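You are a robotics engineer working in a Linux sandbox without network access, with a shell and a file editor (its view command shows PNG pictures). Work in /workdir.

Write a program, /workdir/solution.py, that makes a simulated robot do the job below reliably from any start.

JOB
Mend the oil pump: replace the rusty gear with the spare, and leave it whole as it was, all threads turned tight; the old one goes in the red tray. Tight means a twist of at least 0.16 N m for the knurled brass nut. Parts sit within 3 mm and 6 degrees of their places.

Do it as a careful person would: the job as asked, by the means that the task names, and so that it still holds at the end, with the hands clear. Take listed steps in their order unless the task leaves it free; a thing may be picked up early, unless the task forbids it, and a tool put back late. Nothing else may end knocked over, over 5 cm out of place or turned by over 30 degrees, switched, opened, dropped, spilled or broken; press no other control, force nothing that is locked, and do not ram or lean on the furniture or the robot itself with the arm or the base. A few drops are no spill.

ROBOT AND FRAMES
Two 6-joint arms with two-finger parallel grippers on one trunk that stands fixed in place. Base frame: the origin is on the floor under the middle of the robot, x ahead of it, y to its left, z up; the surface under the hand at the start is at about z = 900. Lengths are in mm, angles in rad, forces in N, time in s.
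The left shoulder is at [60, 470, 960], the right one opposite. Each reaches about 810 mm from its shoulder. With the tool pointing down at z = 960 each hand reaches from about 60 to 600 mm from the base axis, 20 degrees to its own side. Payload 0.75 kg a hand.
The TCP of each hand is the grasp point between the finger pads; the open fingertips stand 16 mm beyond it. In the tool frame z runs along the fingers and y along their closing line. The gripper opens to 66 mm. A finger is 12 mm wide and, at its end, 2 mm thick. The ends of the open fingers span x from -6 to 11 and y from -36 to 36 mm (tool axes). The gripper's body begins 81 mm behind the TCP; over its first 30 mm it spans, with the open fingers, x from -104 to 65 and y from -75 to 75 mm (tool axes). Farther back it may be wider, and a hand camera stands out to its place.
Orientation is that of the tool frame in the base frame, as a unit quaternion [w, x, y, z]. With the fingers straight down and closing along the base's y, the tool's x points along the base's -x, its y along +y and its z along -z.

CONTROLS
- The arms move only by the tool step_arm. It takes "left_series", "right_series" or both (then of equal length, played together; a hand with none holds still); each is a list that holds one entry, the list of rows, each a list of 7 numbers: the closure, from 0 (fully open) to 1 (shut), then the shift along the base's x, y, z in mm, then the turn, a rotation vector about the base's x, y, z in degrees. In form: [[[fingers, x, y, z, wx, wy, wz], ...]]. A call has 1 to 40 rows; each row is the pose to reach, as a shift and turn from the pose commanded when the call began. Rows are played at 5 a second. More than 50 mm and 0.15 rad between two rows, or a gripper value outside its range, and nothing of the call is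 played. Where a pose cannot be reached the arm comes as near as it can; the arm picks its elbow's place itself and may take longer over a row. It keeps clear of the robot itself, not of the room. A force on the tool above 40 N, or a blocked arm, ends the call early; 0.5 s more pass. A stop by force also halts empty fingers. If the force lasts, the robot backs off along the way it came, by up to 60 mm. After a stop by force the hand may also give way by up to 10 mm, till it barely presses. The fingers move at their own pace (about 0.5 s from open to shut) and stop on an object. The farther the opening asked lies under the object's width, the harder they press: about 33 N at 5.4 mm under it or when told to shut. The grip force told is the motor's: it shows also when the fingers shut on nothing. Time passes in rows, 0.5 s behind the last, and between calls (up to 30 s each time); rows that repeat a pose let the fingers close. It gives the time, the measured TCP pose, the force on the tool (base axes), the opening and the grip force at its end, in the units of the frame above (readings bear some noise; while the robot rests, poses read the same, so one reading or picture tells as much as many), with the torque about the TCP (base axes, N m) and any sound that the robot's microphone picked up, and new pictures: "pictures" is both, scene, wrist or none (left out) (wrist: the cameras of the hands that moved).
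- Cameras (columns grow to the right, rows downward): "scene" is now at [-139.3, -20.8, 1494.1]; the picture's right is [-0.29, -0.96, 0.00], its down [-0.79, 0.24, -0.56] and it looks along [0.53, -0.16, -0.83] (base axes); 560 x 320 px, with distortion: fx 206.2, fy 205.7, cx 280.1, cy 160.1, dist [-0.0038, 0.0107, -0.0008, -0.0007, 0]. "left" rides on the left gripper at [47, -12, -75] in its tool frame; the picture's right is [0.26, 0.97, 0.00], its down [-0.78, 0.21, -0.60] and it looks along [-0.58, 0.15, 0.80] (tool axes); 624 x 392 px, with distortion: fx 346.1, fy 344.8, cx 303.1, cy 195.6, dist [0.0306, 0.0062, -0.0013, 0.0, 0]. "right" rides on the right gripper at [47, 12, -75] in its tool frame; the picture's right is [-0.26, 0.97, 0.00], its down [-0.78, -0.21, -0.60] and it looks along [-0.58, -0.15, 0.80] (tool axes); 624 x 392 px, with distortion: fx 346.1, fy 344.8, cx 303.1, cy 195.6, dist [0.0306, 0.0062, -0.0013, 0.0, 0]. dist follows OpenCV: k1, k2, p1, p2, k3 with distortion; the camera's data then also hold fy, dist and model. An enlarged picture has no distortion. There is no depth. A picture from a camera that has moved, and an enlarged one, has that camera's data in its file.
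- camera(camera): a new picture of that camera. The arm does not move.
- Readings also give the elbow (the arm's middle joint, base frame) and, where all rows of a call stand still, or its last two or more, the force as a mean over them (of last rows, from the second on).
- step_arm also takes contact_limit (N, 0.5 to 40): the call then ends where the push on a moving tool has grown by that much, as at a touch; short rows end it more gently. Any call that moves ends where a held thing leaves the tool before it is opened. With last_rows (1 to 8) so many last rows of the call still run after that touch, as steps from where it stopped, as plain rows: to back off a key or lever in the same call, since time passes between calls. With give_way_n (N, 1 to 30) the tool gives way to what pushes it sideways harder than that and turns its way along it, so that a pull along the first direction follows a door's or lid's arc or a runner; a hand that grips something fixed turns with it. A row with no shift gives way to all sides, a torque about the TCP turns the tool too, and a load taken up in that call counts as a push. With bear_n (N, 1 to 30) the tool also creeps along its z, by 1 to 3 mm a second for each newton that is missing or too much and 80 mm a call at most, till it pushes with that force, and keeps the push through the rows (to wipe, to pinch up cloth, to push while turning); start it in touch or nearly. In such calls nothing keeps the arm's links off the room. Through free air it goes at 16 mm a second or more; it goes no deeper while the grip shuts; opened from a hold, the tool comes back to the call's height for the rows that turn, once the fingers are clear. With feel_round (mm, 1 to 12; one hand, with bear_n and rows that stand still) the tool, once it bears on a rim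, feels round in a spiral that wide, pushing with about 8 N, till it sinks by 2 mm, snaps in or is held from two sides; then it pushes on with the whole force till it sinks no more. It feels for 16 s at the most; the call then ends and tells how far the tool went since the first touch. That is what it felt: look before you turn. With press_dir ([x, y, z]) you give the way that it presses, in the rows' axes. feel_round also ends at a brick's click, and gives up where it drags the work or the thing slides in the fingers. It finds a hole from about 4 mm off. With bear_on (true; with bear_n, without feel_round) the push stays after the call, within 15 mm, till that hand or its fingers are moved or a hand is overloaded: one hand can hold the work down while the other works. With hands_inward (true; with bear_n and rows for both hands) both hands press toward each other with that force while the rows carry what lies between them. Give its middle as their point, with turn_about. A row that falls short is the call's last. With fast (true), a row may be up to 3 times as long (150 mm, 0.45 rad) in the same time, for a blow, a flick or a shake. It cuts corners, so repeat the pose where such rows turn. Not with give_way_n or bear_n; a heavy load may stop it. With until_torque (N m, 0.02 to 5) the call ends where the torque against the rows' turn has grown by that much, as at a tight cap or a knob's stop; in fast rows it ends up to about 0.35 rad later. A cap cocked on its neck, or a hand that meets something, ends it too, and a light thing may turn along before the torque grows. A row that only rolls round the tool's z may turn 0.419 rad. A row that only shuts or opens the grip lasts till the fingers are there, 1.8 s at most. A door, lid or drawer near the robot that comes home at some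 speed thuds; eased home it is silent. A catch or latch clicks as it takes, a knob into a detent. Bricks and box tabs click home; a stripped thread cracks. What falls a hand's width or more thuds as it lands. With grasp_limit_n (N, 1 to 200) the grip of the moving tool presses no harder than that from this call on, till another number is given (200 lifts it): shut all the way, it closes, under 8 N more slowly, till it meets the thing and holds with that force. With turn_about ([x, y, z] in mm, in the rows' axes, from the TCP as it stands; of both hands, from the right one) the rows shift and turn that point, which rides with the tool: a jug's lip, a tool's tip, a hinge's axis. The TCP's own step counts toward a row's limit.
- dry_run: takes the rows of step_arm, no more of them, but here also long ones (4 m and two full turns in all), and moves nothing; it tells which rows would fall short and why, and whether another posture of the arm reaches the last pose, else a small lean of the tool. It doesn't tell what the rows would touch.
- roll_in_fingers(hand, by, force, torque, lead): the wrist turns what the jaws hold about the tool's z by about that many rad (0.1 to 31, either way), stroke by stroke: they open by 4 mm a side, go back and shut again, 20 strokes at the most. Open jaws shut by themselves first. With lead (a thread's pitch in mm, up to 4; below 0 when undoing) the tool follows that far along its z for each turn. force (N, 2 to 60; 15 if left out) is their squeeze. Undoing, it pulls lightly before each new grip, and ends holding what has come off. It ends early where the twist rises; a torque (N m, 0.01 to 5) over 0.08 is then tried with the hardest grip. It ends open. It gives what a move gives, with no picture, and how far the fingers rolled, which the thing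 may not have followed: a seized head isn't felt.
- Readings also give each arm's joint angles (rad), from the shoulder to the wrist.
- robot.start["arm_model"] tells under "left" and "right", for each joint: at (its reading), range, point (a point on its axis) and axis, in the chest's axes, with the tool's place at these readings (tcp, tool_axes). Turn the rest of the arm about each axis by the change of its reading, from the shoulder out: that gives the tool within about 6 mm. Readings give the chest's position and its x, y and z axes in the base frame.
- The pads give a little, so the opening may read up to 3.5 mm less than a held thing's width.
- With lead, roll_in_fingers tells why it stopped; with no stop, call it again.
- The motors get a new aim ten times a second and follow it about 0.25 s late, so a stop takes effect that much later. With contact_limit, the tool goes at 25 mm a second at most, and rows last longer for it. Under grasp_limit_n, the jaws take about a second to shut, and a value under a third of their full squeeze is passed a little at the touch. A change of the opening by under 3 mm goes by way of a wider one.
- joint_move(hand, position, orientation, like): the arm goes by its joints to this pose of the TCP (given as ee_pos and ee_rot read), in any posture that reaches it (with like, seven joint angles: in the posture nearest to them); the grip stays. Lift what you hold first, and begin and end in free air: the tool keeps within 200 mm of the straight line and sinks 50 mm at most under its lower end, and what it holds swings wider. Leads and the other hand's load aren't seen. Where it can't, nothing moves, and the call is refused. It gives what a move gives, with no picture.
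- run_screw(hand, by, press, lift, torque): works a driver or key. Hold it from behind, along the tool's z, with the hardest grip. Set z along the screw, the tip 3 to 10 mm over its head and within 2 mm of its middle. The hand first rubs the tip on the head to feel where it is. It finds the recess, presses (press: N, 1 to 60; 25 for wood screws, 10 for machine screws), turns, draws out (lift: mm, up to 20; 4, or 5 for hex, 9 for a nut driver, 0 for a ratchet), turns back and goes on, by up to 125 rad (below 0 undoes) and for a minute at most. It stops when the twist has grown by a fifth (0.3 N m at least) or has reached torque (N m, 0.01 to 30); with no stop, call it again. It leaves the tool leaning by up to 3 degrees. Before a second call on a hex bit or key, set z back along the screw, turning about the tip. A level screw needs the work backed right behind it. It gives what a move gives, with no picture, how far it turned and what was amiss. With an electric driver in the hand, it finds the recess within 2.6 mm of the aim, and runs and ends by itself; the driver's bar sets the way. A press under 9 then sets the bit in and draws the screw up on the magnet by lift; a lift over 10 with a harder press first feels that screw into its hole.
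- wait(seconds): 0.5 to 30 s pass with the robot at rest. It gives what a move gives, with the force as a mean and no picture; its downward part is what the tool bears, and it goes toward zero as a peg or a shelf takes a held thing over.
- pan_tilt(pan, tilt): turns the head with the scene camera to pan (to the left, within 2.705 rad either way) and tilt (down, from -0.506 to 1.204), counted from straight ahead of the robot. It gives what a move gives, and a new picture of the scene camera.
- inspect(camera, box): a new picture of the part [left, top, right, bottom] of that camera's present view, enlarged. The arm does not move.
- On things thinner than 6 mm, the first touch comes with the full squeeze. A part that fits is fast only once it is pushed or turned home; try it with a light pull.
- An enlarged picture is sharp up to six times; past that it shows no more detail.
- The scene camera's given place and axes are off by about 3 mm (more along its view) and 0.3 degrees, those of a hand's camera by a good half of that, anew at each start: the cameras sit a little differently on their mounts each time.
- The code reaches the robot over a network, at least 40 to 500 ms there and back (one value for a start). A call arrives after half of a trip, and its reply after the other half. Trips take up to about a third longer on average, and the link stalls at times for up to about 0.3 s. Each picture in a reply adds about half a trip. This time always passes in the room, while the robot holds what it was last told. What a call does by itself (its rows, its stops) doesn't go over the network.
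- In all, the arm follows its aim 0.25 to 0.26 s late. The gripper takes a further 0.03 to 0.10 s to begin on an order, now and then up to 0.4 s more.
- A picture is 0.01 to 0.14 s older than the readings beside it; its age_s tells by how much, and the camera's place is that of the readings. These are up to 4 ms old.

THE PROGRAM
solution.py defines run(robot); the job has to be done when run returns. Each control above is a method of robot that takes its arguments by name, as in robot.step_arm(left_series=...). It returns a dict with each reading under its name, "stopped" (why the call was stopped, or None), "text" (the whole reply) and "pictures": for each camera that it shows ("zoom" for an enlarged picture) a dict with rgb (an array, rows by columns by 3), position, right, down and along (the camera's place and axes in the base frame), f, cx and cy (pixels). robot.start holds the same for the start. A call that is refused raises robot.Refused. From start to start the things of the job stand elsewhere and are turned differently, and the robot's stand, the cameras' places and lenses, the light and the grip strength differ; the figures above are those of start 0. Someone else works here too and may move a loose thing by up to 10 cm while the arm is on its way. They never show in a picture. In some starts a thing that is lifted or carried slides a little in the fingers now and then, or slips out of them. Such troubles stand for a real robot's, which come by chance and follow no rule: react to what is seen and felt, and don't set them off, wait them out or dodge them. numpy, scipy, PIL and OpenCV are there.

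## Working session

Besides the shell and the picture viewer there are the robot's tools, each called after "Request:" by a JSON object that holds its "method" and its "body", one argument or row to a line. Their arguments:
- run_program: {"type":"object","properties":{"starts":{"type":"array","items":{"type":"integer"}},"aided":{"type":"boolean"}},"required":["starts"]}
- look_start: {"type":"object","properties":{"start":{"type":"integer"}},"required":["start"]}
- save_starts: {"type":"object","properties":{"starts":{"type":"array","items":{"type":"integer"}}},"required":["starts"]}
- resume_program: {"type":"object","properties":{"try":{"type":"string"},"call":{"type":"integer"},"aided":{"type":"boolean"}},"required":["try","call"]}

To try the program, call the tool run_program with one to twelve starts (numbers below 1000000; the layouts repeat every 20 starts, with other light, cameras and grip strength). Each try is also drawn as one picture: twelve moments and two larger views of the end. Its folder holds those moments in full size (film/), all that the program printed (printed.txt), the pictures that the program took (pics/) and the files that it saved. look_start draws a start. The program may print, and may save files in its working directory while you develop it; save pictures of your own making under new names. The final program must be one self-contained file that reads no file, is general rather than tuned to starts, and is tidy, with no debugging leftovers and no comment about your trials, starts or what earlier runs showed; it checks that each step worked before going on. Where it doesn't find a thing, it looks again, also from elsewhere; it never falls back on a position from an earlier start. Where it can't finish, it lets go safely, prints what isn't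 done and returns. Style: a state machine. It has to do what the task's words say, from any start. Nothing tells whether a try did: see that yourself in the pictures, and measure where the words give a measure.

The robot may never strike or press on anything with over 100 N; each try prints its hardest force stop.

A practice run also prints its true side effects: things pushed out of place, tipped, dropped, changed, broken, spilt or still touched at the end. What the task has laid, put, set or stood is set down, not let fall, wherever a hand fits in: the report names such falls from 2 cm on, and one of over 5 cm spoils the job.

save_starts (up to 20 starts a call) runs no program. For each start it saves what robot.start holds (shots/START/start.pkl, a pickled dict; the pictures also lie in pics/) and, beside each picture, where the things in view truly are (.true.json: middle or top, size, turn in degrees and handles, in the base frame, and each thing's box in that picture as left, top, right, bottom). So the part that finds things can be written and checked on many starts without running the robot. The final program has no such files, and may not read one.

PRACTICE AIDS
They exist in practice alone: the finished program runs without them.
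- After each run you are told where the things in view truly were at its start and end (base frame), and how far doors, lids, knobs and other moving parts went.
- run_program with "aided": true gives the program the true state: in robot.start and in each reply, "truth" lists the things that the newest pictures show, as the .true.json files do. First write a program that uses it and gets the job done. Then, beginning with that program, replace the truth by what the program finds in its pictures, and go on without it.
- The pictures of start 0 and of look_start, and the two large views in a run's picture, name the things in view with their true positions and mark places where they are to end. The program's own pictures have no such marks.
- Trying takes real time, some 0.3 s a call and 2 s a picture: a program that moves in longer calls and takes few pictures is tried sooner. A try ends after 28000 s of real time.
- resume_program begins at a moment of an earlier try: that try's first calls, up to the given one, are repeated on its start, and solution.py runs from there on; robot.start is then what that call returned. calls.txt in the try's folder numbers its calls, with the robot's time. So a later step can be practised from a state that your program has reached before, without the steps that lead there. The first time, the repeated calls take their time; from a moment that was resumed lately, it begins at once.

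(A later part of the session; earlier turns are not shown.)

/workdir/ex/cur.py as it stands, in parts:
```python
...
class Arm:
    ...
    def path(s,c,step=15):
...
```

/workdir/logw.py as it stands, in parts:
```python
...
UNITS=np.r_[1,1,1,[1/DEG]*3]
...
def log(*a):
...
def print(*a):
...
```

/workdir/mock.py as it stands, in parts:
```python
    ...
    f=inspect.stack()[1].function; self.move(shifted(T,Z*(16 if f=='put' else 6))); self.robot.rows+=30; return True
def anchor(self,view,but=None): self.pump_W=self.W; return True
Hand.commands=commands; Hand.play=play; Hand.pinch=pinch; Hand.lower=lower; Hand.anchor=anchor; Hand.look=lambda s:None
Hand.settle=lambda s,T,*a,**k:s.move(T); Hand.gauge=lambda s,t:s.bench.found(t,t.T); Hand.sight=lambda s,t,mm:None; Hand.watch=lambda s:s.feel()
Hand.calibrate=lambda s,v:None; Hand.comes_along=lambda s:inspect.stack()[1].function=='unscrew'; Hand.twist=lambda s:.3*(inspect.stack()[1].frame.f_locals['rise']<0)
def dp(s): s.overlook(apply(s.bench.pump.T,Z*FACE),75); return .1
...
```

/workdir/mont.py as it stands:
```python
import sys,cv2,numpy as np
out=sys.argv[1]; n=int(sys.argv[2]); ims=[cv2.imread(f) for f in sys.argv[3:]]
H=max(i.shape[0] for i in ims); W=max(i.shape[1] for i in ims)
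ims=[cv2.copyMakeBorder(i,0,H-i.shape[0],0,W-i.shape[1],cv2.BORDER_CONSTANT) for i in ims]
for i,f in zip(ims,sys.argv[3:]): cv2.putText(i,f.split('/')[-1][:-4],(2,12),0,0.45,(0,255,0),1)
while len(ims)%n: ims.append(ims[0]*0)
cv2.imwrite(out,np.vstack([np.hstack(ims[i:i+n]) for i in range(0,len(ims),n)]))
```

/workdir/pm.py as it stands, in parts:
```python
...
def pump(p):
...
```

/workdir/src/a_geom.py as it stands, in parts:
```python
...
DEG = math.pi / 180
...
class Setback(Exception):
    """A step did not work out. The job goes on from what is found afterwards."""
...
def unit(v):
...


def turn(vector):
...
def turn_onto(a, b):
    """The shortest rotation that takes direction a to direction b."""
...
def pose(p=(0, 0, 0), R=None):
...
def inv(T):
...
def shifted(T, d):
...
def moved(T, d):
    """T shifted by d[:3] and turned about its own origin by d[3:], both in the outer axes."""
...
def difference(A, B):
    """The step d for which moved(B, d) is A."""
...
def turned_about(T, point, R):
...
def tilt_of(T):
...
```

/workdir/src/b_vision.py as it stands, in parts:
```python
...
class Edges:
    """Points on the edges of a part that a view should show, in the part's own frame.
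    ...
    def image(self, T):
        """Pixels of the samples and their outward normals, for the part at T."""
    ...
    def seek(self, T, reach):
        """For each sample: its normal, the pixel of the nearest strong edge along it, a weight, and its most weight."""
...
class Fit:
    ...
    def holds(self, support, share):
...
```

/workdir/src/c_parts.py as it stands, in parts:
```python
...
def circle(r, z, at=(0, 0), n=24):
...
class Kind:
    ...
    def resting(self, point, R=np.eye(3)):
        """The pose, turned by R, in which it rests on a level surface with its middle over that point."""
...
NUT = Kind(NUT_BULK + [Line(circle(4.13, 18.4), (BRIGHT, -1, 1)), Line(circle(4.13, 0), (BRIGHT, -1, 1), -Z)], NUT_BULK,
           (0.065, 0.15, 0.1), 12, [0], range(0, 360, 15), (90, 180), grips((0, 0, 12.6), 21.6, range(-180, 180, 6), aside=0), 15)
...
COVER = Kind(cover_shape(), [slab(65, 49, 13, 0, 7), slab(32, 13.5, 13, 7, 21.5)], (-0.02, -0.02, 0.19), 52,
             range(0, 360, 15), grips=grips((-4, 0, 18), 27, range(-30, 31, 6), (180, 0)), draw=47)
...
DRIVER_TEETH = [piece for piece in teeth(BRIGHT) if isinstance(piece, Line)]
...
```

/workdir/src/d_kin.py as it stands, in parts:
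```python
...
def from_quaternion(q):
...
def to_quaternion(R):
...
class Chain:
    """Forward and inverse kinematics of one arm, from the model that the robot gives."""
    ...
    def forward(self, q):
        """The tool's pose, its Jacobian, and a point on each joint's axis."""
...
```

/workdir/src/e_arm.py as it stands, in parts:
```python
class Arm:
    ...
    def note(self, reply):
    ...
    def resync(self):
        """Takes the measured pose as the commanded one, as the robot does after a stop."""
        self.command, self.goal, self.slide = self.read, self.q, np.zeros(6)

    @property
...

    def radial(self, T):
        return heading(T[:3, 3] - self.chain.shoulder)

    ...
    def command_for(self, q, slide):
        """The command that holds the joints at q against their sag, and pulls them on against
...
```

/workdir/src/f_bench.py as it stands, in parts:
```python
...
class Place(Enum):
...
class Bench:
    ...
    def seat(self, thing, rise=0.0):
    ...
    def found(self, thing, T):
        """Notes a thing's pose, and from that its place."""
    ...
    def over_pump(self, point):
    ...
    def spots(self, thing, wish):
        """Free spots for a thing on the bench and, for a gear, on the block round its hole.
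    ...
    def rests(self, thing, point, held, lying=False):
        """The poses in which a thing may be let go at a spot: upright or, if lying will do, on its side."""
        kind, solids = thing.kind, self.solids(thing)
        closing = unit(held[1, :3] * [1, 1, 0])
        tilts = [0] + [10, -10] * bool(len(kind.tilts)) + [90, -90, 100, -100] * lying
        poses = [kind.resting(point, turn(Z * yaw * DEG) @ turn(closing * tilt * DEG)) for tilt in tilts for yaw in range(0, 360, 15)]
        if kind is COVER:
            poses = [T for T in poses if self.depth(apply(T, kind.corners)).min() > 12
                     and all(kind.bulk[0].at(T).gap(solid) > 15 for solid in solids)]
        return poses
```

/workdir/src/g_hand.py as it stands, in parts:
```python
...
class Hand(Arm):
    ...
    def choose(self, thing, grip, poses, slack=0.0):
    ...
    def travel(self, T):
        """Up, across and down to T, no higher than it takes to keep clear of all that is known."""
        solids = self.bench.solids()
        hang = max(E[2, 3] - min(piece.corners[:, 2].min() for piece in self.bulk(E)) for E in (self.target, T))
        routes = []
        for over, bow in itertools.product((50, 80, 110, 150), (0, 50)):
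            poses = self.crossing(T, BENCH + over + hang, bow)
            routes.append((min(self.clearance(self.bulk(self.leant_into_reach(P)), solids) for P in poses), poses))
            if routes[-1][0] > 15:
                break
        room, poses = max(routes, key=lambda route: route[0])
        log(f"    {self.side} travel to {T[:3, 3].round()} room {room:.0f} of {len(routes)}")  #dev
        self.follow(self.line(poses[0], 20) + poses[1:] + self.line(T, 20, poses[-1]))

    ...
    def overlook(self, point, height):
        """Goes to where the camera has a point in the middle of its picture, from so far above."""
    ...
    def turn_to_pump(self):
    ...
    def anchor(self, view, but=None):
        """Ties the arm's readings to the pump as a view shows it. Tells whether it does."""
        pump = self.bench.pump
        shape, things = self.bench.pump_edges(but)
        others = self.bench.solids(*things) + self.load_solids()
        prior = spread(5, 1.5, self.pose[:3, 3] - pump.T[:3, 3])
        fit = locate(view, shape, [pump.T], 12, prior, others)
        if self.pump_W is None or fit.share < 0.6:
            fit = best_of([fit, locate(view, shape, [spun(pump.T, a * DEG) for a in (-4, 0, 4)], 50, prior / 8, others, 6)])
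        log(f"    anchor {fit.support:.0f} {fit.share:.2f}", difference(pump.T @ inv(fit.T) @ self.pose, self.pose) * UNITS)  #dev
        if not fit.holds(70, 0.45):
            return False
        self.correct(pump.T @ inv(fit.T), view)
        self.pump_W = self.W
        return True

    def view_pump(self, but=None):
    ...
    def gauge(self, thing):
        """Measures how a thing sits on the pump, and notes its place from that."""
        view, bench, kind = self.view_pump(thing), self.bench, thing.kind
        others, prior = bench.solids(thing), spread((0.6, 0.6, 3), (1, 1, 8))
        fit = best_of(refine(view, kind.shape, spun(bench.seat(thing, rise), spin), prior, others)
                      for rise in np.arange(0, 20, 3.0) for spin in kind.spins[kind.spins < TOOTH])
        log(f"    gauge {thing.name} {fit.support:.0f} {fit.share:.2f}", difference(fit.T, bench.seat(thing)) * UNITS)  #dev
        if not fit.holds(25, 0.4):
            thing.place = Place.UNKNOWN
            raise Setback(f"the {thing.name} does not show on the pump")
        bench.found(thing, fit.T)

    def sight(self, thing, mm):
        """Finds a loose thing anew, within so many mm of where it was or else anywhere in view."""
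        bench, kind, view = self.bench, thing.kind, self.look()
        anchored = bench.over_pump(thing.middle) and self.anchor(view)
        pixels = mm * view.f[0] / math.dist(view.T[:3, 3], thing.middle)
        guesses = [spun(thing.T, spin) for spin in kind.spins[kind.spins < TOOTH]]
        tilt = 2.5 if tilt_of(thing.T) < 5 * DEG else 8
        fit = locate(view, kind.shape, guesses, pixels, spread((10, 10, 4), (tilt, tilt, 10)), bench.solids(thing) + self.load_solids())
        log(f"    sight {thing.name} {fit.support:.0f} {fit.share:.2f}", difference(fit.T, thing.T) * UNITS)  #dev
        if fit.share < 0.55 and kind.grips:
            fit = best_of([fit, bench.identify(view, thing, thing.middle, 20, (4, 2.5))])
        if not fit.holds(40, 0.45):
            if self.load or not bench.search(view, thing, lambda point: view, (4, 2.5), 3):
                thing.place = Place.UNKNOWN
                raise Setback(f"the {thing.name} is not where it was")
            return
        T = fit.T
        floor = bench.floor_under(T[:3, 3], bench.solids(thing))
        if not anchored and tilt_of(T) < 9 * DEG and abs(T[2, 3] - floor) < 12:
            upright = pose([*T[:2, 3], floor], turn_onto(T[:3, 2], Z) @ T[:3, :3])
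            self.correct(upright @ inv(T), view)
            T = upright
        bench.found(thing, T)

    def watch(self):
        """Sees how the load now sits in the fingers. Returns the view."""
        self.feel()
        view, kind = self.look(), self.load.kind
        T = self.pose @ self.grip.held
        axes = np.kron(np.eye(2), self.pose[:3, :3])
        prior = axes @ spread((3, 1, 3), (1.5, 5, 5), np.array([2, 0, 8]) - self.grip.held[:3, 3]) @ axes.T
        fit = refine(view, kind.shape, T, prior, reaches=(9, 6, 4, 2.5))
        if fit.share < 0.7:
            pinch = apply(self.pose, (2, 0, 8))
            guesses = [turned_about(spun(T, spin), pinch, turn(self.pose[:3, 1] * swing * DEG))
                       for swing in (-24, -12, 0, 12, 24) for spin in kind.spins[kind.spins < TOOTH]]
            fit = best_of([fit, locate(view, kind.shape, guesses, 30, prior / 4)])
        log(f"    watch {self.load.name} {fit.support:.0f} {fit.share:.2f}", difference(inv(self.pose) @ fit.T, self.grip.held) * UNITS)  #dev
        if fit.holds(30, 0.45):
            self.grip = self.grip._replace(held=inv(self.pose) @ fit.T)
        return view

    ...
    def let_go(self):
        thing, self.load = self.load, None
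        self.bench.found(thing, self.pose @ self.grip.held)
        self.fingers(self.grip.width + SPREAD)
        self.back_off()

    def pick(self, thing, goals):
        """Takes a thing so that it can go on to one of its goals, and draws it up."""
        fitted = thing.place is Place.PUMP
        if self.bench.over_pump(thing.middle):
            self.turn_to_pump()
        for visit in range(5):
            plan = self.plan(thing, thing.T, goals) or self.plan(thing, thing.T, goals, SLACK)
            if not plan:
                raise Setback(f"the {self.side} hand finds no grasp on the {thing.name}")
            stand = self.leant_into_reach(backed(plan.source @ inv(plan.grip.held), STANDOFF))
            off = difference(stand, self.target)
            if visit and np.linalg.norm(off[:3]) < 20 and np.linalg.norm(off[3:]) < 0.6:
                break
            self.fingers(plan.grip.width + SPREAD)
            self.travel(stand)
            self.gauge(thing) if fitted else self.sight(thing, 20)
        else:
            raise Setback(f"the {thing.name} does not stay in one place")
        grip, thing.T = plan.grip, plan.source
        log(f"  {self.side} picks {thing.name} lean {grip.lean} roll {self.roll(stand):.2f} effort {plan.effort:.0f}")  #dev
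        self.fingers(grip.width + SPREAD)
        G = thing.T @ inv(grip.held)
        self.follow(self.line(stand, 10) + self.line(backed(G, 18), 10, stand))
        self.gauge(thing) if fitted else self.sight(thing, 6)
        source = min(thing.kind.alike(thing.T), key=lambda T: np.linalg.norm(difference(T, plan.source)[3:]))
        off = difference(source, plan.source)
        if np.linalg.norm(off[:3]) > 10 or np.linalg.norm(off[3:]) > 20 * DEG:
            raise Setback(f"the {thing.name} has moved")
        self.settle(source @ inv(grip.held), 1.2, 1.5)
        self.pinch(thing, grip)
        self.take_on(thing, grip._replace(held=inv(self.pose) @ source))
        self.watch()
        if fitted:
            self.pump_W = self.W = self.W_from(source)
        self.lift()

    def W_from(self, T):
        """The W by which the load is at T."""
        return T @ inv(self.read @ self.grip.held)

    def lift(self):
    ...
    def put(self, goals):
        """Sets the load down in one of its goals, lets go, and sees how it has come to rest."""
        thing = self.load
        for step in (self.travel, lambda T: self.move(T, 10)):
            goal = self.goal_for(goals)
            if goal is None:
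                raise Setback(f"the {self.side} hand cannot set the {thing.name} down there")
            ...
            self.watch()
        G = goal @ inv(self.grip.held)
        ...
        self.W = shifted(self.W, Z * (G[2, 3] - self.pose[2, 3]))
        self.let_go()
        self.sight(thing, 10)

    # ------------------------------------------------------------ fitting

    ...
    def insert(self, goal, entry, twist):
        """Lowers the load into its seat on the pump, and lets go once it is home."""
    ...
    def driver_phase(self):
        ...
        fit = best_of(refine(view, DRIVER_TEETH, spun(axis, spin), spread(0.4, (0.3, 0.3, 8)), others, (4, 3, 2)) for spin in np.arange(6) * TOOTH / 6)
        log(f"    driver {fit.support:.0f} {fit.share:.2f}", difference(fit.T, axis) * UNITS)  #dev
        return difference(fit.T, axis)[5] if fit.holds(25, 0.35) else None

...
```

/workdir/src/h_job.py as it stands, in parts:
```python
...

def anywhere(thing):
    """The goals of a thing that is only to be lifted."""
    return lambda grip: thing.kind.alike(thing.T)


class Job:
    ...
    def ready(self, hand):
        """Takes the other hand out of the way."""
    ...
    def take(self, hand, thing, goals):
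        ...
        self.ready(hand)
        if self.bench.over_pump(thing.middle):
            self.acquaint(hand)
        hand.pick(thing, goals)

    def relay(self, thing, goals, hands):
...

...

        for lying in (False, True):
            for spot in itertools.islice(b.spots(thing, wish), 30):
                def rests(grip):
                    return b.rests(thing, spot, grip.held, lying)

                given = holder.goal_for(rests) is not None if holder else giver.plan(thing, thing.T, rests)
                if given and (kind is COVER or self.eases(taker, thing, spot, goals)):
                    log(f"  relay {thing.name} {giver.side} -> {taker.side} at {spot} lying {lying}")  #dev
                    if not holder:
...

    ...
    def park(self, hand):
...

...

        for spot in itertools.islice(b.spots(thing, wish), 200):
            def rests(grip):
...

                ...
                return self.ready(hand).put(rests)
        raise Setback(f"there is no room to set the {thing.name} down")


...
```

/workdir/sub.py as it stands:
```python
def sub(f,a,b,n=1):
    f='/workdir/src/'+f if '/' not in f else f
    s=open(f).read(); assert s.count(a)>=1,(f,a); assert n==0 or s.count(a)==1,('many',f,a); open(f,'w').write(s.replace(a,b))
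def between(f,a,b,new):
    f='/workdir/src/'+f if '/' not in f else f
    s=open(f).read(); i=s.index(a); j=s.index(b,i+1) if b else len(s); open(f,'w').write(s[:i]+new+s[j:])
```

```bash
cd /workdir; grep -v '  T ' runs/013_start2/log.txt | cut -c1-150 | head -75; echo ...; tail -32 runs/013_start2/log.txt | cut -c1-170
```

```text
   0    0.0 == SURVEY  cpu 1
   0    0.0     right travel to [ 260. -470. 1140.] room 217 of 1
   1    2.8     left travel to [ 260.  470. 1140.] room 222 of 1
   4    8.4     identify pump at [ 422. -122.  944.]: 431 0.81 [ 423.44 -121.03  940.51] 0
   5    8.4     identify leaflet at [ 522. -392. 1037.]: 153 0.85 [ 557.13 -451.   1033.88] 0
   6    8.4     identify red tray at [585. 142. 915.]: 120 0.70 [581.34 147.81 912.95] 2
   7    8.4     identify block at [360. 105. 909.]: 112 0.66 [350.84 103.6  909.79] 0
   8    8.4     identify spare at [362. 202. 924.]: 125 0.81 [359.86 200.93 923.89] 0
   8    8.4     right travel to [ 396. -148. 1031.] room 21 of 1
  10   18.1     anchor 399 0.77 [ 5.08 -1.89 -0.94 -1.37 -1.27 -0.57]
  10   18.1 == UNDO_NUT nut 1 cpu 4
  10   18.1   right sweep lean 0 range 5.70
  11   21.7     right travel to [ 384.  -72. 1018.] room 20 of 1
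  13   25.7     anchor 260 0.69 [-1.32  2.92  0.8  -1.1  -0.11 -0.58]
  13   25.7     gauge nut 1 55 0.89 [ 0.64  0.21 -3.92 -0.46  0.36 -1.07]
  15   28.4     anchor 294 0.67 [-1.19  0.62 -0.44  0.1   0.12  0.38]
  16   32.3       settle [-0.44 -0.99  0.04] [ 0.91 -0.2   0.04] bias [0. 0. 0. 0. 0. 0.]
  18   35.2       regrip [ 0.19 -0.45 -1.27] rise 0.0
  20   40.5       undo [ 0.21 -0.49 -1.03] [ -9.1 -10.2 -13.4] [ 0.14 -0.22 -0.04] 20.7
  22   45.9       regrip [ 0.54 -1.05 -7.21] rise 1.1
  23   48.9       settle [-0.52 -1.43 -4.61] [-0.13 -0.56 -0.19] bias [0. 0. 0. 0. 0. 0.]
  24   51.8       settle [-0.04  0.43  1.73] [ 0.44 -0.58  0.14] bias [  1.71  -5.78  18.97  -5.36 -16.     3.19]
  26   57.3       undo [ 1.08 -0.23  1.71] [-6.  -6.3 -7.2] [ 0.18  0.06 -0.06] 20.0
  28   62.7       regrip [ 1.41 -0.79 -4.36] rise 2.3
  29   65.7       settle [-0.85 -0.65 -1.71] [ 0.12 -0.11  0.13] bias [  1.71  -5.78  18.97  -5.36 -16.     3.19]
  31   71.1       undo [-0.04 -0.88 -0.95] [-7.6 -8.5 -9.6] [ 0.24 -0.11 -0.06] 19.8
  33   77.2       regrip [ 0.97 -0.08 -5.47] rise 3.4
  34   80.2       settle [-0.21 -0.32 -2.18] [ 0.18 -0.2   0.13] bias [  1.71  -5.78  18.97  -5.36 -16.     3.19]
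  35   83.2       settle [ 0.22 -0.1   0.92] [ 0.25 -0.3   0.07] bias [  1.91  -9.11  29.01  -5.72 -25.55   1.77]
  37   88.7       undo [ 0.94 -0.34  1.38] [ -6.3  -7.5 -12.9] [ 0.29 -0.09 -0.02] 20.0
  39   94.1       regrip [ 1.82 -0.4  -2.3 ] rise 4.5
  41   99.5       undo [ 1.43 -0.02 -1.59] [ -8.6 -10.1  -9. ] [ 0.17 -0.23 -0.04] 20.2
  43  105.1       regrip [ 1.21 -0.26 -5.19] rise 5.7
  44  108.1       settle [0.87 0.72 1.47] [ 0.25 -0.3   0.13] bias [  1.91  -9.11  29.01  -5.72 -25.55   1.77]
  46  113.5       undo [1.88 0.19 2.14] [ -8.9  -9.7 -10.4] [ 0.16 -0.11  0.  ] 19.8
  48  119.0       regrip [ 2.02 -0.19 -4.44] rise 6.8
  49  121.9       settle [0.7  0.78 1.59] [ 0.31 -0.4   0.07] bias [  1.91  -9.11  29.01  -5.72 -25.55   1.77]
  51  127.3       undo [ 1.56 -0.38 -0.91] [-3.3 -3.3 -2.8] [-0.08  0.06  0.  ] 19.9
  53  133.2       regrip [ 1.17  0.14 -5.44] rise 7.9
  54  136.1       settle [ 0.29 -0.41 -1.94] [-0.    0.08 -0.04] bias [  1.91  -9.11  29.01  -5.72 -25.55   1.77]
  56  141.6       undo [ 0.79 -0.12 -1.98] [-7.5 -7.6  0.3] [ 0.2  -0.31  0.  ] 20.2
  57  143.0     pull 8.9 [-8.9 -9.8 -4.8]
  58  145.1   park nut 1 at [ 410. -250.  900.]
  58  145.1     right travel to [ 410. -250.  943.] room 17 of 4
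  60  153.3     watch nut 1 33 0.90 [ 1.35  0.09  3.26 -0.02 -0.6  -0.47]
  62  155.2     watch nut 1 31 0.89 [-0.   -0.01  0.15 -0.04  0.15 -0.32]
  64  158.7       lower [ 3.01  1.51 -1.19] [ 0.7 -0.1  2.6] 26.4
  65  159.8       lower [ 2.95  1.53 -1.19] [1.5 0.1 4.4] 23.6
  66  161.0       lower [ 2.83  1.67 -3.1 ] [ 2.7  2.  10.3] 22.7
  70  166.0     sight nut 1 57 0.87 [-1.32  0.88  1.14 -0.69  0.47  1.75]
  70  166.0 == UNDO_NUT nut 2 cpu 6
  70  166.0   right sweep lean 0 range 3.42
  71  169.4     right travel to [ 463. -170. 1018.] room 19 of 1
  73  172.7     anchor 218 0.62 [ 2.27 -1.62 -3.54  0.36  0.05  0.46]
  73  172.7     gauge nut 2 57 0.85 [0.47 0.28 0.69 0.   0.2  0.03]
  75  175.1     anchor 262 0.62 [-0.91  0.55 -0.12 -0.04 -0.15  0.25]
  76  178.9       settle [0.72 1.07 1.56] [-0.5   0.57 -0.03] bias [  1.91  -9.11  29.01  -5.72 -25.55   1.77]
  78  182.3       regrip [1.55 2.02 0.34] rise 0.7
  79  185.3       settle [1.23 0.34 0.9 ] [0.45 0.98 0.13] bias [  1.91  -9.11  29.01  -5.72 -25.55   1.77]
  81  189.5       undo [-1.65  0.31  0.61] [-3.  -2.2 -3.4] [ 0.15 -0.34 -0.02] 20.7
  83  194.4       regrip [ 0.58  1.77 -0.39] rise 1.4
  85  198.6       undo [-1.09  0.23 -1.  ] [-3.  -2.8 -2.5] [ 0.15 -0.25 -0.07] 20.1
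  87  203.2       regrip [ 0.82  1.11 -1.48] rise 2.0
  89  207.4       undo [-1.05  0.37 -2.02] [-1.2 -1.2  0.3] [-0.05  0.09 -0.03] 21.0
  91  211.6       regrip [ 0.66  1.75 -2.33] rise 2.7
  93  215.8       undo [-1.32  0.42 -2.75] [-4.  -2.7 -3.4] [ 0.05 -0.24 -0.06] 20.1
  95  220.4       regrip [ 0.72  1.77 -4.05] rise 3.4
  96  223.4       settle [ 0.67 -0.12  1.82] [0.45 1.09 0.02] bias [  1.91  -9.11  29.01  -5.72 -25.55   1.77]
  98  227.7       undo [-1.    0.34  1.44] [-3.9 -2.6 -5.2] [ 0.19 -0.34 -0.04] 20.9
 100  232.6       regrip [ 0.07  1.63 -1.58] rise 4.1
 102  236.9       undo [-0.91  0.3  -1.78] [-5.1 -4.6 -3. ] [ 0.16 -0.35 -0.06] 20.1
 104  241.9       regrip [ 0.7   1.3  -1.88] rise 4.8
 106  246.0       undo [-1.17  0.15 -2.6 ] [-5.8 -3.7 -0.7] [ 0.07 -0.35 -0.02] 20.7
 108  250.2       regrip [ 0.91  1.98 -1.71] rise 5.4
 109  253.3       settle [-0.04 -0.15  0.34] [0.33 1.2  0.13] bias [  1.91  -9.11  29.01  -5.72 -25.55   1.77]
...
 320  751.9       settle [ 0.29 -0.59 -1.44] [-0.23  0.17  0.12] bias [ -3.99 -18.79  27.14   9.77 -24.2   -0.16]
 322  756.7       undo [-0.17  0.   -6.13] [-14.3 -12.5  -5.7] [ 0.08 -0.2  -0.07] 20.2
 323  758.0     pull 7.0 [-15.2 -12.6  -5.8]
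 324  759.9   park nut 4 at [ 390. -290.  900.]
 324  759.9     right travel to [ 392. -289.  945.] room 20 of 5
 326  765.8         T splined:420,-101,952,y-86,t0 spare:361,205,924,y-103,t0 cover:421,-118,957,y-86,t0 nut:405,-249,909,y-155,t0 nut:387,-291,931,y176,t9 nut:314,-137,9
 326  765.8     watch nut 4 34 0.79 [ 0.75  0.14  1.41  0.23  0.11 -0.08]
 328  767.7         T splined:420,-101,952,y-86,t0 spare:361,205,924,y-103,t0 cover:421,-118,957,y-86,t0 nut:405,-249,909,y-155,t0 nut:387,-291,932,y176,t9 nut:314,-137,9
 328  767.7     watch nut 4 33 0.77 [-0.08 -0.13  0.21  0.22  0.07 -0.26]
 330  771.1       lower [ 2.59  0.88 -4.63] [1.1 0.5 3.1] 29.8
 331  772.3       lower [ 2.32  1.05 -4.64] [2.5 0.5 4.1] 27.0
 332  773.5       lower [ 2.04  1.23 -4.35] [0.7 0.5 3.6] 23.9
 333  774.7       lower [ 1.78  1.   -4.65] [2.4 0.6 6.1] 21.4
 334  775.8       lower [ 1.37  0.81 -7.15] [ 0.7  0.4 14.1] 21.2
 338  780.8         T splined:420,-101,952,y-86,t0 spare:361,205,924,y-103,t0 cover:421,-118,957,y-86,t0 nut:405,-249,909,y-155,t0 nut:385,-291,909,y176,t0 nut:314,-137,9
 338  780.8     sight nut 4 59 0.89 [-1.86  1.33 -0.1   4.04 -6.93 -2.43]
 338  780.8 == LIFT_COVER cover cpu 17
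 339  783.0     right travel to [ 423. -115. 1017.] room 18 of 1
 341  787.2         T splined:420,-101,952,y-86,t0 spare:361,205,924,y-103,t0 cover:421,-118,957,y-86,t0 nut:405,-249,909,y-155,t0 nut:385,-291,909,y176,t0 nut:314,-137,9
 341  787.2     anchor 59 0.58 [ 2.19 -1.43  0.34 -1.25  0.5   0.06]
 341  787.2 !! LIFT_COVER: the pump does not show where it was
 344  792.8 == LIFT_COVER cover cpu 18
 344  792.8     right travel to [ 396. -148. 1031.] room 20 of 1
 346  795.7         T splined:420,-101,952,y-86,t0 spare:361,205,924,y-103,t0 cover:421,-118,957,y-86,t0 nut:405,-249,909,y-155,t0 nut:385,-291,909,y176,t0 nut:314,-137,9
 346  795.7     anchor 303 0.73 [ 3.57 -3.39 -1.05 -0.02  0.3   0.1 ]
 347  798.2     right travel to [ 423. -115. 1017.] room 20 of 1
 349  801.1         T splined:420,-101,952,y-86,t0 spare:361,205,924,y-103,t0 cover:421,-118,957,y-86,t0 nut:405,-249,909,y-155,t0 nut:385,-291,909,y176,t0 nut:314,-137,9
 349  801.1     anchor 39 0.63 [-1.99 -2.98  4.93  2.42 -0.67  0.79]
 349  801.1 !! LIFT_COVER: the pump does not show where it was
 352  806.1 == FINISH  cpu 19
 352  806.1     right travel to [ 260. -470. 1140.] room 21 of 1
 353  811.0 !! Not done: LIFT_COVER cover, SCRAP_GEAR rusty gear, FIT_GEAR spare, FIT_NUT nut 1, FIT_NUT nut 2, FIT_NUT nut 3, FIT_NUT nut 4, INSPECT
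```

```bash
cd /workdir && ls runs/013_start2/pics | grep png | tr '\n' ' ' | cut -c1-600; cat > t8.py <<'EOF'
from dev import *
import dev; dev.log=lambda *a:None
L=pickle.load(open(sys.argv[1]+'/log.pkl','rb'))
st=L[0][2]; K=Chain(st,'right'); rd=lambda r:pose(r['right_ee_pos'],from_quaternion(r['right_ee_rot']))
print(st['right_ee_pos'],st['right_ee_rot'],st['right_joint angles'],st['left_ee_pos'],st['left_ee_rot'])
for i in (1,2,9,11): print(i,L[i][0],L[i][2]['right_ee_pos'],L[i][2]['left_ee_pos'])
EOF
python t8.py runs/013_start2; P=runs/013_start2/pics; python mont.py v/a.png 2 $P/013_right.png $P/060_right.png $P/338_right.png $P/341_right.png
```

```text
000_left.png 000_right.png 000_scene.png 004_scene.png 005_zoom.png 006_zoom.png 007_zoom.png 008_zoom.png 009_zoom.png 012_right.png 016_right.png 019_right.png 083_right.png 085_right.png 094_right.png 098_right.png 100_right.png 167_right.png 170_right.png 180_right.png 184_right.png 186_right.png 234_right.png 236_right.png 247_right.png 250_right.png 252_right.png 377_right.png 379_right.png 390_right.png 393_right.png 398_right.png 401_right.png 
[239.4, -668.5, 1133.3] [-0.006, 0.0, 1.0, 0.007] [-0.836, -0.264, 0.0, 1.607, 0.0, 1.819, -0.836] [272.9, 96.1, 1138.0] [-0.003, 0.001, 1.0, 0.007]
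1 step_arm [257.9, -469.6, 1142.6] [273.3, 96.2, 1138.1]
2 step_arm [257.9, -469.6, 1143.4] [257.4, 471.4, 1146.2]
9 step_arm [395.7, -149.1, 1035.4] [256.7, 471.7, 1145.5]
11 step_arm [396.2, -148.2, 1035.8] [256.5, 471.7, 1145.4][ WARN:0@0.009] global loadsave.cpp:275 findDecoder imread_('runs/013_start2/pics/013_right.png'): can't open/read file: check file path/integrity
[ WARN:0@0.010] global loadsave.cpp:275 findDecoder imread_('runs/013_start2/pics/060_right.png'): can't open/read file: check file path/integrity
[ WARN:0@0.010] global loadsave.cpp:275 findDecoder imread_('runs/013_start2/pics/338_right.png'): can't open/read file: check file path/integrity
[ WARN:0@0.010] global loadsave.cpp:275 findDecoder imread_('runs/013_start2/pics/341_right.png'): can't open/read file: check file path/integrity
Traceback (most recent call last):
  File "/workdir/mont.py", line 3, in <module>
    H=max(i.shape[0] for i in ims); W=max(i.shape[1] for i in ims)
  File "/workdir/mont.py", line 3, in <genexpr>
    H=max(i.shape[0] for i in ims); W=max(i.shape[1] for i in ims)
          ^^^^^^^
AttributeError: 'NoneType' object has no attribute 'shape'
```

```bash
cd /workdir && grep -n '\bW\b\|pump_W\|W_from' src/*.py | cut -c1-170
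```

```text
src/e_arm.py:4:    """One soft arm. All poses are true poses in the world: W takes the motors' reading there, and is
src/e_arm.py:10:        self.W = np.eye(4)
src/e_arm.py:39:        return self.W @ self.read
src/e_arm.py:43:        return self.W @ self.chain.forward(self.goal)[0]
src/e_arm.py:54:        return math.dist(apply(inv(self.W) @ T, -Z * WRIST), self.chain.shoulder)
src/e_arm.py:57:        return self.chain.inverse(inv(self.W) @ T, [self.radial(T), 0.3, 0.9, 0, 1.8, -self.roll(T)])
src/e_arm.py:85:            q = self.chain.inverse(inv(self.W) @ T, self.goal)
src/e_arm.py:126:                self.goal = self.chain.inverse(inv(self.W) @ shifted(T, Z * above * max(0, 1 - k / 4)), self.goal)
src/g_hand.py:21:        self.pump_W = None              # W as it was last found at the pump
src/g_hand.py:113:        if self.pump_W is not None:
src/g_hand.py:114:            self.W = self.pump_W
src/g_hand.py:122:        self.W, view.T = C @ self.W, C @ view.T
src/g_hand.py:131:        if self.pump_W is None or fit.share < 0.6:
src/g_hand.py:137:        self.pump_W = self.W
src/g_hand.py:143:            self.pump_W = None
src/g_hand.py:267:            self.pump_W = self.W = self.W_from(source)
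src/g_hand.py:270:    def W_from(self, T):
src/g_hand.py:271:        """The W by which the load is at T."""
src/g_hand.py:292:        self.W = shifted(self.W, Z * (G[2, 3] - self.pose[2, 3]))
src/h_job.py:246:        if hand.pump_W is None and not hand.load:
src/h_job.py:260:        for hand in sorted(self.hands, key=lambda hand: flat(seat - hand.chain.shoulder) - 60 * (hand.pump_W is not None)):
```

```bash
cd /workdir && python - <<'EOF'
import sys; sys.path.insert(0,'/workdir')
from sub import *
sub('e_arm.py','''W takes the motors' reading there, and is
    kept up to date by the hand's camera.''','''drift is the step from the motors' reading to
    the true pose, and is kept up to date by the hand's camera.''')
sub('e_arm.py','self.W = np.eye(4)','self.drift = np.zeros(6)')
sub('e_arm.py','return self.W @ self.read','return moved(self.read, self.drift)')
sub('e_arm.py','return self.W @ self.chain.forward(self.goal)[0]','return moved(self.chain.forward(self.goal)[0], self.drift)')
sub('e_arm.py','inv(self.W) @ shifted(T, Z * above * max(0, 1 - k / 4))','self.as_read(shifted(T, Z * above * max(0, 1 - k / 4)))')
sub('e_arm.py','inv(self.W) @ T','self.as_read(T)',0)
sub('e_arm.py','''    def radial(self, T):''','''    def as_read(self, T):
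        return moved(T, -self.drift)

    def radial(self, T):''')
sub('e_arm.py','''        """Takes the measured pose as the commanded one, as the robot does after a stop."""
        self.command, self.goal, self.slide = self.read, self.q, np.zeros(6)
''','''        """Takes the measured pose for the commanded one, where that is not known: at the start and after a stop."""
        self.command, self.goal, self.slide = self.read, self.q, np.zeros(6)
        self.in_step = False

    def get_in_step(self):
        """In free air: gives the arm one absolute command, from which all further rows count."""
        if not self.in_step:
            command = self.command_for(self.goal, np.zeros(6))
            self.note(self.robot.joint_move(hand=self.side, position=command[:3, 3].tolist(), orientation=to_quaternion(command[:3, :3]),
                                            like=np.insert(self.goal, 2, 0).tolist()))
            self.command, self.in_step = command, True
''')
sub('g_hand.py','''        self.pump_W = None              # W as it was last found at the pump
''','''        self.pump_drift = None          # as it was last found at the pump
        self.cover_drift = None         # as it was when the hand took the cover off: a held cover hides the pump
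''')
sub('g_hand.py','''        if self.pump_W is not None:
            self.W = self.pump_W''','''        if self.pump_drift is not None:
            self.drift = self.pump_drift''')
sub('g_hand.py','self.W, view.T = C @ self.W, C @ view.T','self.drift, view.T = difference(C @ self.pose, self.read), C @ view.T')
sub('g_hand.py','self.pump_W = self.W\n        return True','self.pump_drift = self.drift\n        return True')
sub('g_hand.py','''        if fitted:
            self.pump_W = self.W = self.W_from(source)
        self.lift()

    def W_from(self, T):
        """The W by which the load is at T."""
        return T @ inv(self.read @ self.grip.held)
''','''        if fitted and thing.kind is COVER:
            self.cover_drift = self.drift = difference(source @ inv(self.grip.held), self.read)
        self.lift()
''')
sub('g_hand.py','self.W = shifted(self.W, Z * (G[2, 3] - self.pose[2, 3]))','self.drift = self.drift + np.r_[0, 0, G[2, 3] - self.pose[2, 3], 0, 0, 0]')
sub('g_hand.py','pump_W','pump_drift',0); sub('h_job.py','pump_W','pump_drift',0)
sub('g_hand.py','''        solids = self.bench.solids()
        hang =''','''        self.get_in_step()
        self.bias = np.zeros(6)
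        solids = self.bench.solids()
        hang =''')
sub('g_hand.py','''        self.turn_to_pump()
        self.travel(shifted(goal @ inv(self.grip.held), Z * (rise + 8)))''','''        self.turn_to_pump()
        if self.load.kind is COVER and self.cover_drift is not None:
            self.drift = self.cover_drift
        self.travel(shifted(goal @ inv(self.grip.held), Z * (rise + 8)))''')
sub('g_hand.py','''        if self.bench.over_pump(thing.middle):
            self.turn_to_pump()
        for visit''','''        self.turn_to_pump()
        for visit''')
sub('g_hand.py','self.gauge(thing) if fitted else self.sight(thing, 20)','self.review(thing, 20)')
sub('g_hand.py','self.gauge(thing) if fitted else self.sight(thing, 6)','self.review(thing, 6)')
sub('g_hand.py','''    def watch(self):''','''    def review(self, thing, mm):
        if thing.place is not Place.PUMP:
            self.sight(thing, mm)
        elif thing.kind is COVER:
            self.view_pump()
        else:
            self.gauge(thing)

    def watch(self):''')
sub('g_hand.py','''                self.let_go()
                self.gauge(thing)''','''                self.let_go()
                if thing.kind is COVER:
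                    self.overlook(goal[:3, 3], 85)
                self.gauge(thing)''')
sub('g_hand.py','tilt = 2.5 if tilt_of(thing.T) < 5 * DEG else 8','tilt = 8 if tilt_of(thing.T) > 5 * DEG else 0.7 if kind is NUT else 2.5')
sub('g_hand.py','''        self.bench.found(thing, self.pose @ self.grip.held)
        self.fingers''','''        T = self.pose @ self.grip.held
        self.bench.found(thing, turned_about(T, T[:3, 3], turn_onto(T[:3, 2], Z)) if tilt_of(T) < 12 * DEG else T)
        self.fingers''')
# dev pictures
sub('g_hand.py','''difference(pump.T @ inv(fit.T) @ self.pose, self.pose) * UNITS)  #dev''','''difference(pump.T @ inv(fit.T) @ self.pose, self.pose) * UNITS, "abs", difference(pump.T @ inv(fit.T) @ self.pose, self.read) * UNITS)  #dev
        show(view, shape, fit.T, others, "anchor")  #dev''')
sub('g_hand.py','''difference(fit.T, bench.seat(thing)) * UNITS)  #dev''','''difference(fit.T, bench.seat(thing)) * UNITS)  #dev
        show(view, kind.shape, fit.T, others, "gauge")  #dev''')
sub('g_hand.py','''difference(fit.T, thing.T) * UNITS)  #dev''','''difference(fit.T, thing.T) * UNITS)  #dev
        show(view, kind.shape, fit.T, (), "sight")  #dev''')
sub('g_hand.py','''self.grip.held) * UNITS)  #dev
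        if fit.holds(30, 0.45):''','''self.grip.held) * UNITS)  #dev
        show(view, kind.shape, fit.T, (), "watch")  #dev
        if fit.holds(20, 0.5):''')
sub('g_hand.py','''difference(fit.T, axis) * UNITS)  #dev''','''difference(fit.T, axis) * UNITS)  #dev
        show(view, DRIVER_TEETH, fit.T, others, "driver")  #dev''')
# rests by levels
between('f_bench.py','    def rests(','        if kind is COVER:','''    def rests(self, thing, point, held, tilts):
        """The poses in which a thing may be let go at a spot, tilted about the fingers' closing line by so many degrees."""
        kind, solids = thing.kind, self.solids(thing)
        closing = unit(held[1, :3] * [1, 1, 0])
        poses = [kind.resting(point, turn(Z * yaw * DEG) @ turn(closing * tilt * DEG)) for tilt in tilts for yaw in range(0, 360, 15)]
''')
sub('h_job.py','''        for lying in (False, True):
            for spot in itertools.islice(b.spots(thing, wish), 30):
                def rests(grip):
                    return b.rests(thing, spot, grip.held, lying)
''','''        for tilts in RESTS[:1 if kind is COVER else None]:
            for spot in itertools.islice(b.spots(thing, wish), 25):
                def rests(grip):
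                    return b.rests(thing, spot, grip.held, tilts)
''')
sub('h_job.py','lying {lying}','tilts {tilts}')
between('h_job.py','        for spot in itertools.islice(b.spots(thing, wish), 200)','        raise Setback(f"there is no room to set','''        for tilts in RESTS[:1 if thing.kind is COVER else None]:
            for spot in itertools.islice(b.spots(thing, wish), 200):
                def rests(grip):
                    return b.rests(thing, spot, grip.held, tilts)

                if hand.choose(thing, hand.grip, rests(hand.grip)) is not None:
                    log(f"  park {thing.name} at {spot} tilts {tilts}")  #dev
                    return self.ready(hand).put(rests)
''')
sub('h_job.py','''

def anywhere''','''RESTS = (0,), (7, -7), (90, -90, 100, -100)      # tilts to set a thing down at: upright, nearly so, or else on its side


def anywhere''')
EOF
cat >> logw.py <<'EOF'
def show(view,part,T,others,name):
    s=2; im=cv2.resize((255*(view.rgb[:,:,::-1]/255.)**.8).astype(np.uint8),None,fx=s,fy=s,interpolation=cv2.INTER_CUBIC)
    e=Edges(view,part,T,others)
    if len(e.points):
        uv,n=e.image(T); n,t,w,sh=e.seek(T,2)
        for p,q,ww,ss,w0 in zip(uv,t,w,sh,e.weight):
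            cv2.circle(im,tuple(((p+.5)*s*16-8).astype(int)),20,(255,0,255) if ss==0 else (0,255,0) if ww>.3*w0 and np.linalg.norm(p-q)<1 else (0,0,255),-1,cv2.LINE_AA,4)
    cv2.putText(im,f'{_R[0].n} {name}',(5,30),0,1,(0,255,255),2); cv2.imwrite(f'v_{_R[0].n:04d}_{name}.jpg',im,[1,85])
EOF
cat > lg.sh <<'EOF'
#!/bin/bash
# lg.sh run from to [exclude regex]
awk -v a=$2 -v b=$3 '$1>=a && $1<=b' /workdir/runs/$1/log.txt | grep -Ev "${4:-  T |travel}" | sed -E 's/ +/ /g; s/\[ /[/g; s/ \]/]/g; s/ bias.*//; s/([0-9]\.[0-9])[0-9]/\1/g' | cut -c1-${W:-150}
EOF
chmod +x lg.sh; sed -i 's/^Hand.calibrate=/Hand.get_in_step=lambda s:None; dev.show=lambda *a:None; Hand.calibrate=/; s/self.pump_W=self.W/self.pump_drift=self.drift/' mock.py; timeout 100 python mock.py 4 | tail -3; python build.py ex/full.py
```

```text
  right sweep lean 0 range 5.70
The pump is mended and the rusty gear is in the red tray.
   sim 1068 cpu 26 worst (15.0, 'right', array([ 337., -208., 1001.]))
```

Request:
{"method": "run_program", "body": {
  "starts": [2],
  "aided": true
}}

```text
start 2: the program ran to its end; ended at 2238 s after 1005 calls; force stops 0; side effects: none; picture: runs/014_start2/film.png
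truly, at the start (base frame, mm): oil pump body middle [421.0, -118.0, 932.0], turned -86.0 degrees; splined driving gear middle [420.0, -100.0, 952.0], turned -86.0 degrees; spare middle [361.0, 205.0, 924.0], turned -103.0 degrees; pump cover middle [421.0, -118.0, 957.0], turned -86.0 degrees; knurled brass nut middle [382.0, -69.0, 962.0], turned -86.0 degrees; knurled brass nut middle [454.0, -64.0, 962.0], turned -86.0 degrees; knurled brass nut middle [388.0, -173.0, 962.0], turned -86.0 degrees; knurled brass nut middle [460.0, -168.0, 962.0], turned -86.0 degrees; red tray top [580.0, 150.0, 904.0], turned -108.0 degrees; spare part block middle [353.0, 107.0, 909.0], turned -85.0 degrees; steel tongs middle [416.0, -936.0, 908.0], turned -90.0 degrees; red tray middle [580.0, 150.0, 915.0], turned -108.0 degrees; pliers handle middle [541.0, -62.0, 906.0], turned to -0.0 degrees (shut 0.0, open 14.0); leaflet middle [550.0, -447.0, 1033.0], turned -92.0 degrees; circlip pliers middle [571.0, -81.0, 905.0], turned -90.0 degrees
truly, at the end (base frame, mm): oil pump body middle [421.0, -118.0, 932.0], turned -86.0 degrees; splined driving gear middle [420.0, -101.0, 952.0], turned -86.0 degrees; spare middle [422.0, -137.0, 941.0], turned -101.0 degrees; pump cover middle [421.0, -118.0, 957.0], turned -87.0 degrees; knurled brass nut middle [382.0, -69.0, 962.0], turned 158.0 degrees; knurled brass nut middle [453.0, -64.0, 962.0], turned 166.0 degrees; knurled brass nut middle [388.0, -173.0, 962.0], turned -175.0 degrees; knurled brass nut middle [460.0, -168.0, 969.0], turned -99.0 degrees; rusty gear middle [580.0, 183.0, 928.0], turned -63.0 degrees; red tray top [580.0, 150.0, 904.0], turned -108.0 degrees; inspection cover middle [400.0, 460.0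, 904.0], turned -90.0 degrees; leaflet middle [550.0, -447.0, 1033.0], turned -92.0 degrees; soak pan middle [615.0, 385.0, 925.0], turned -90.0 degrees; spare part block middle [353.0, 107.0, 909.0], turned -85.0 degrees
truly, parts that move: pliers handle turns from 0 (shut) to 14 (open) degrees: -0 at the start, -0 to -0 on the way, -0 at the end; gauge lifter slides from 0 (shut) to 20 (open) mm: -0 at the start, -0 to -0 on the way, -0 at the end; spanners drawer slides from 0 (shut) to 400 (open) mm: 0 at the start, 0 to 0 on the way, 0 at the end; hosed input shaft turns from 0 (shut) to 360 (open) degrees: -0 at the start, -0 to -0 on the way, -0 at the end
[418] SCRAP_GEAR: the rusty gear is not where it was
[455] FIND: the rusty gear is nowhere to be seen
[491] FIND: the rusty gear is nowhere to be seen
[585] FIT_COVER: the cover catches 3 mm over its seat
[722] FIT_NUT: the nut 2 has not taken the thread
[724] the right arm stopped: stopped in row 6 (right hand): the held thing left the tool; the commanded pose is now the measured one
[727] FIT_NUT: the nut 2 slipped out of the fingers
[795] FIT_NUT: the right arm stopped: stopped in row 2 (right hand): the held thing left the tool; the commanded pose is now the measured one
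[832] FIT_NUT: the nut 4 has not taken the thread
[957] TIGHTEN: the nut 3 is not on its stud
[976] FIT_NUT: the right arm stopped: stopped in row 5 (right hand): the held thing left the tool; the commanded pose is now the measured one
[977] the nut 3 slipped out of the fingers
[1000] INSPECT: the rusty gear is not in the tray
[1005] Not done: SCRAP_GEAR rusty gear, FIT_NUT nut 2, FIT_NUT nut 3
```

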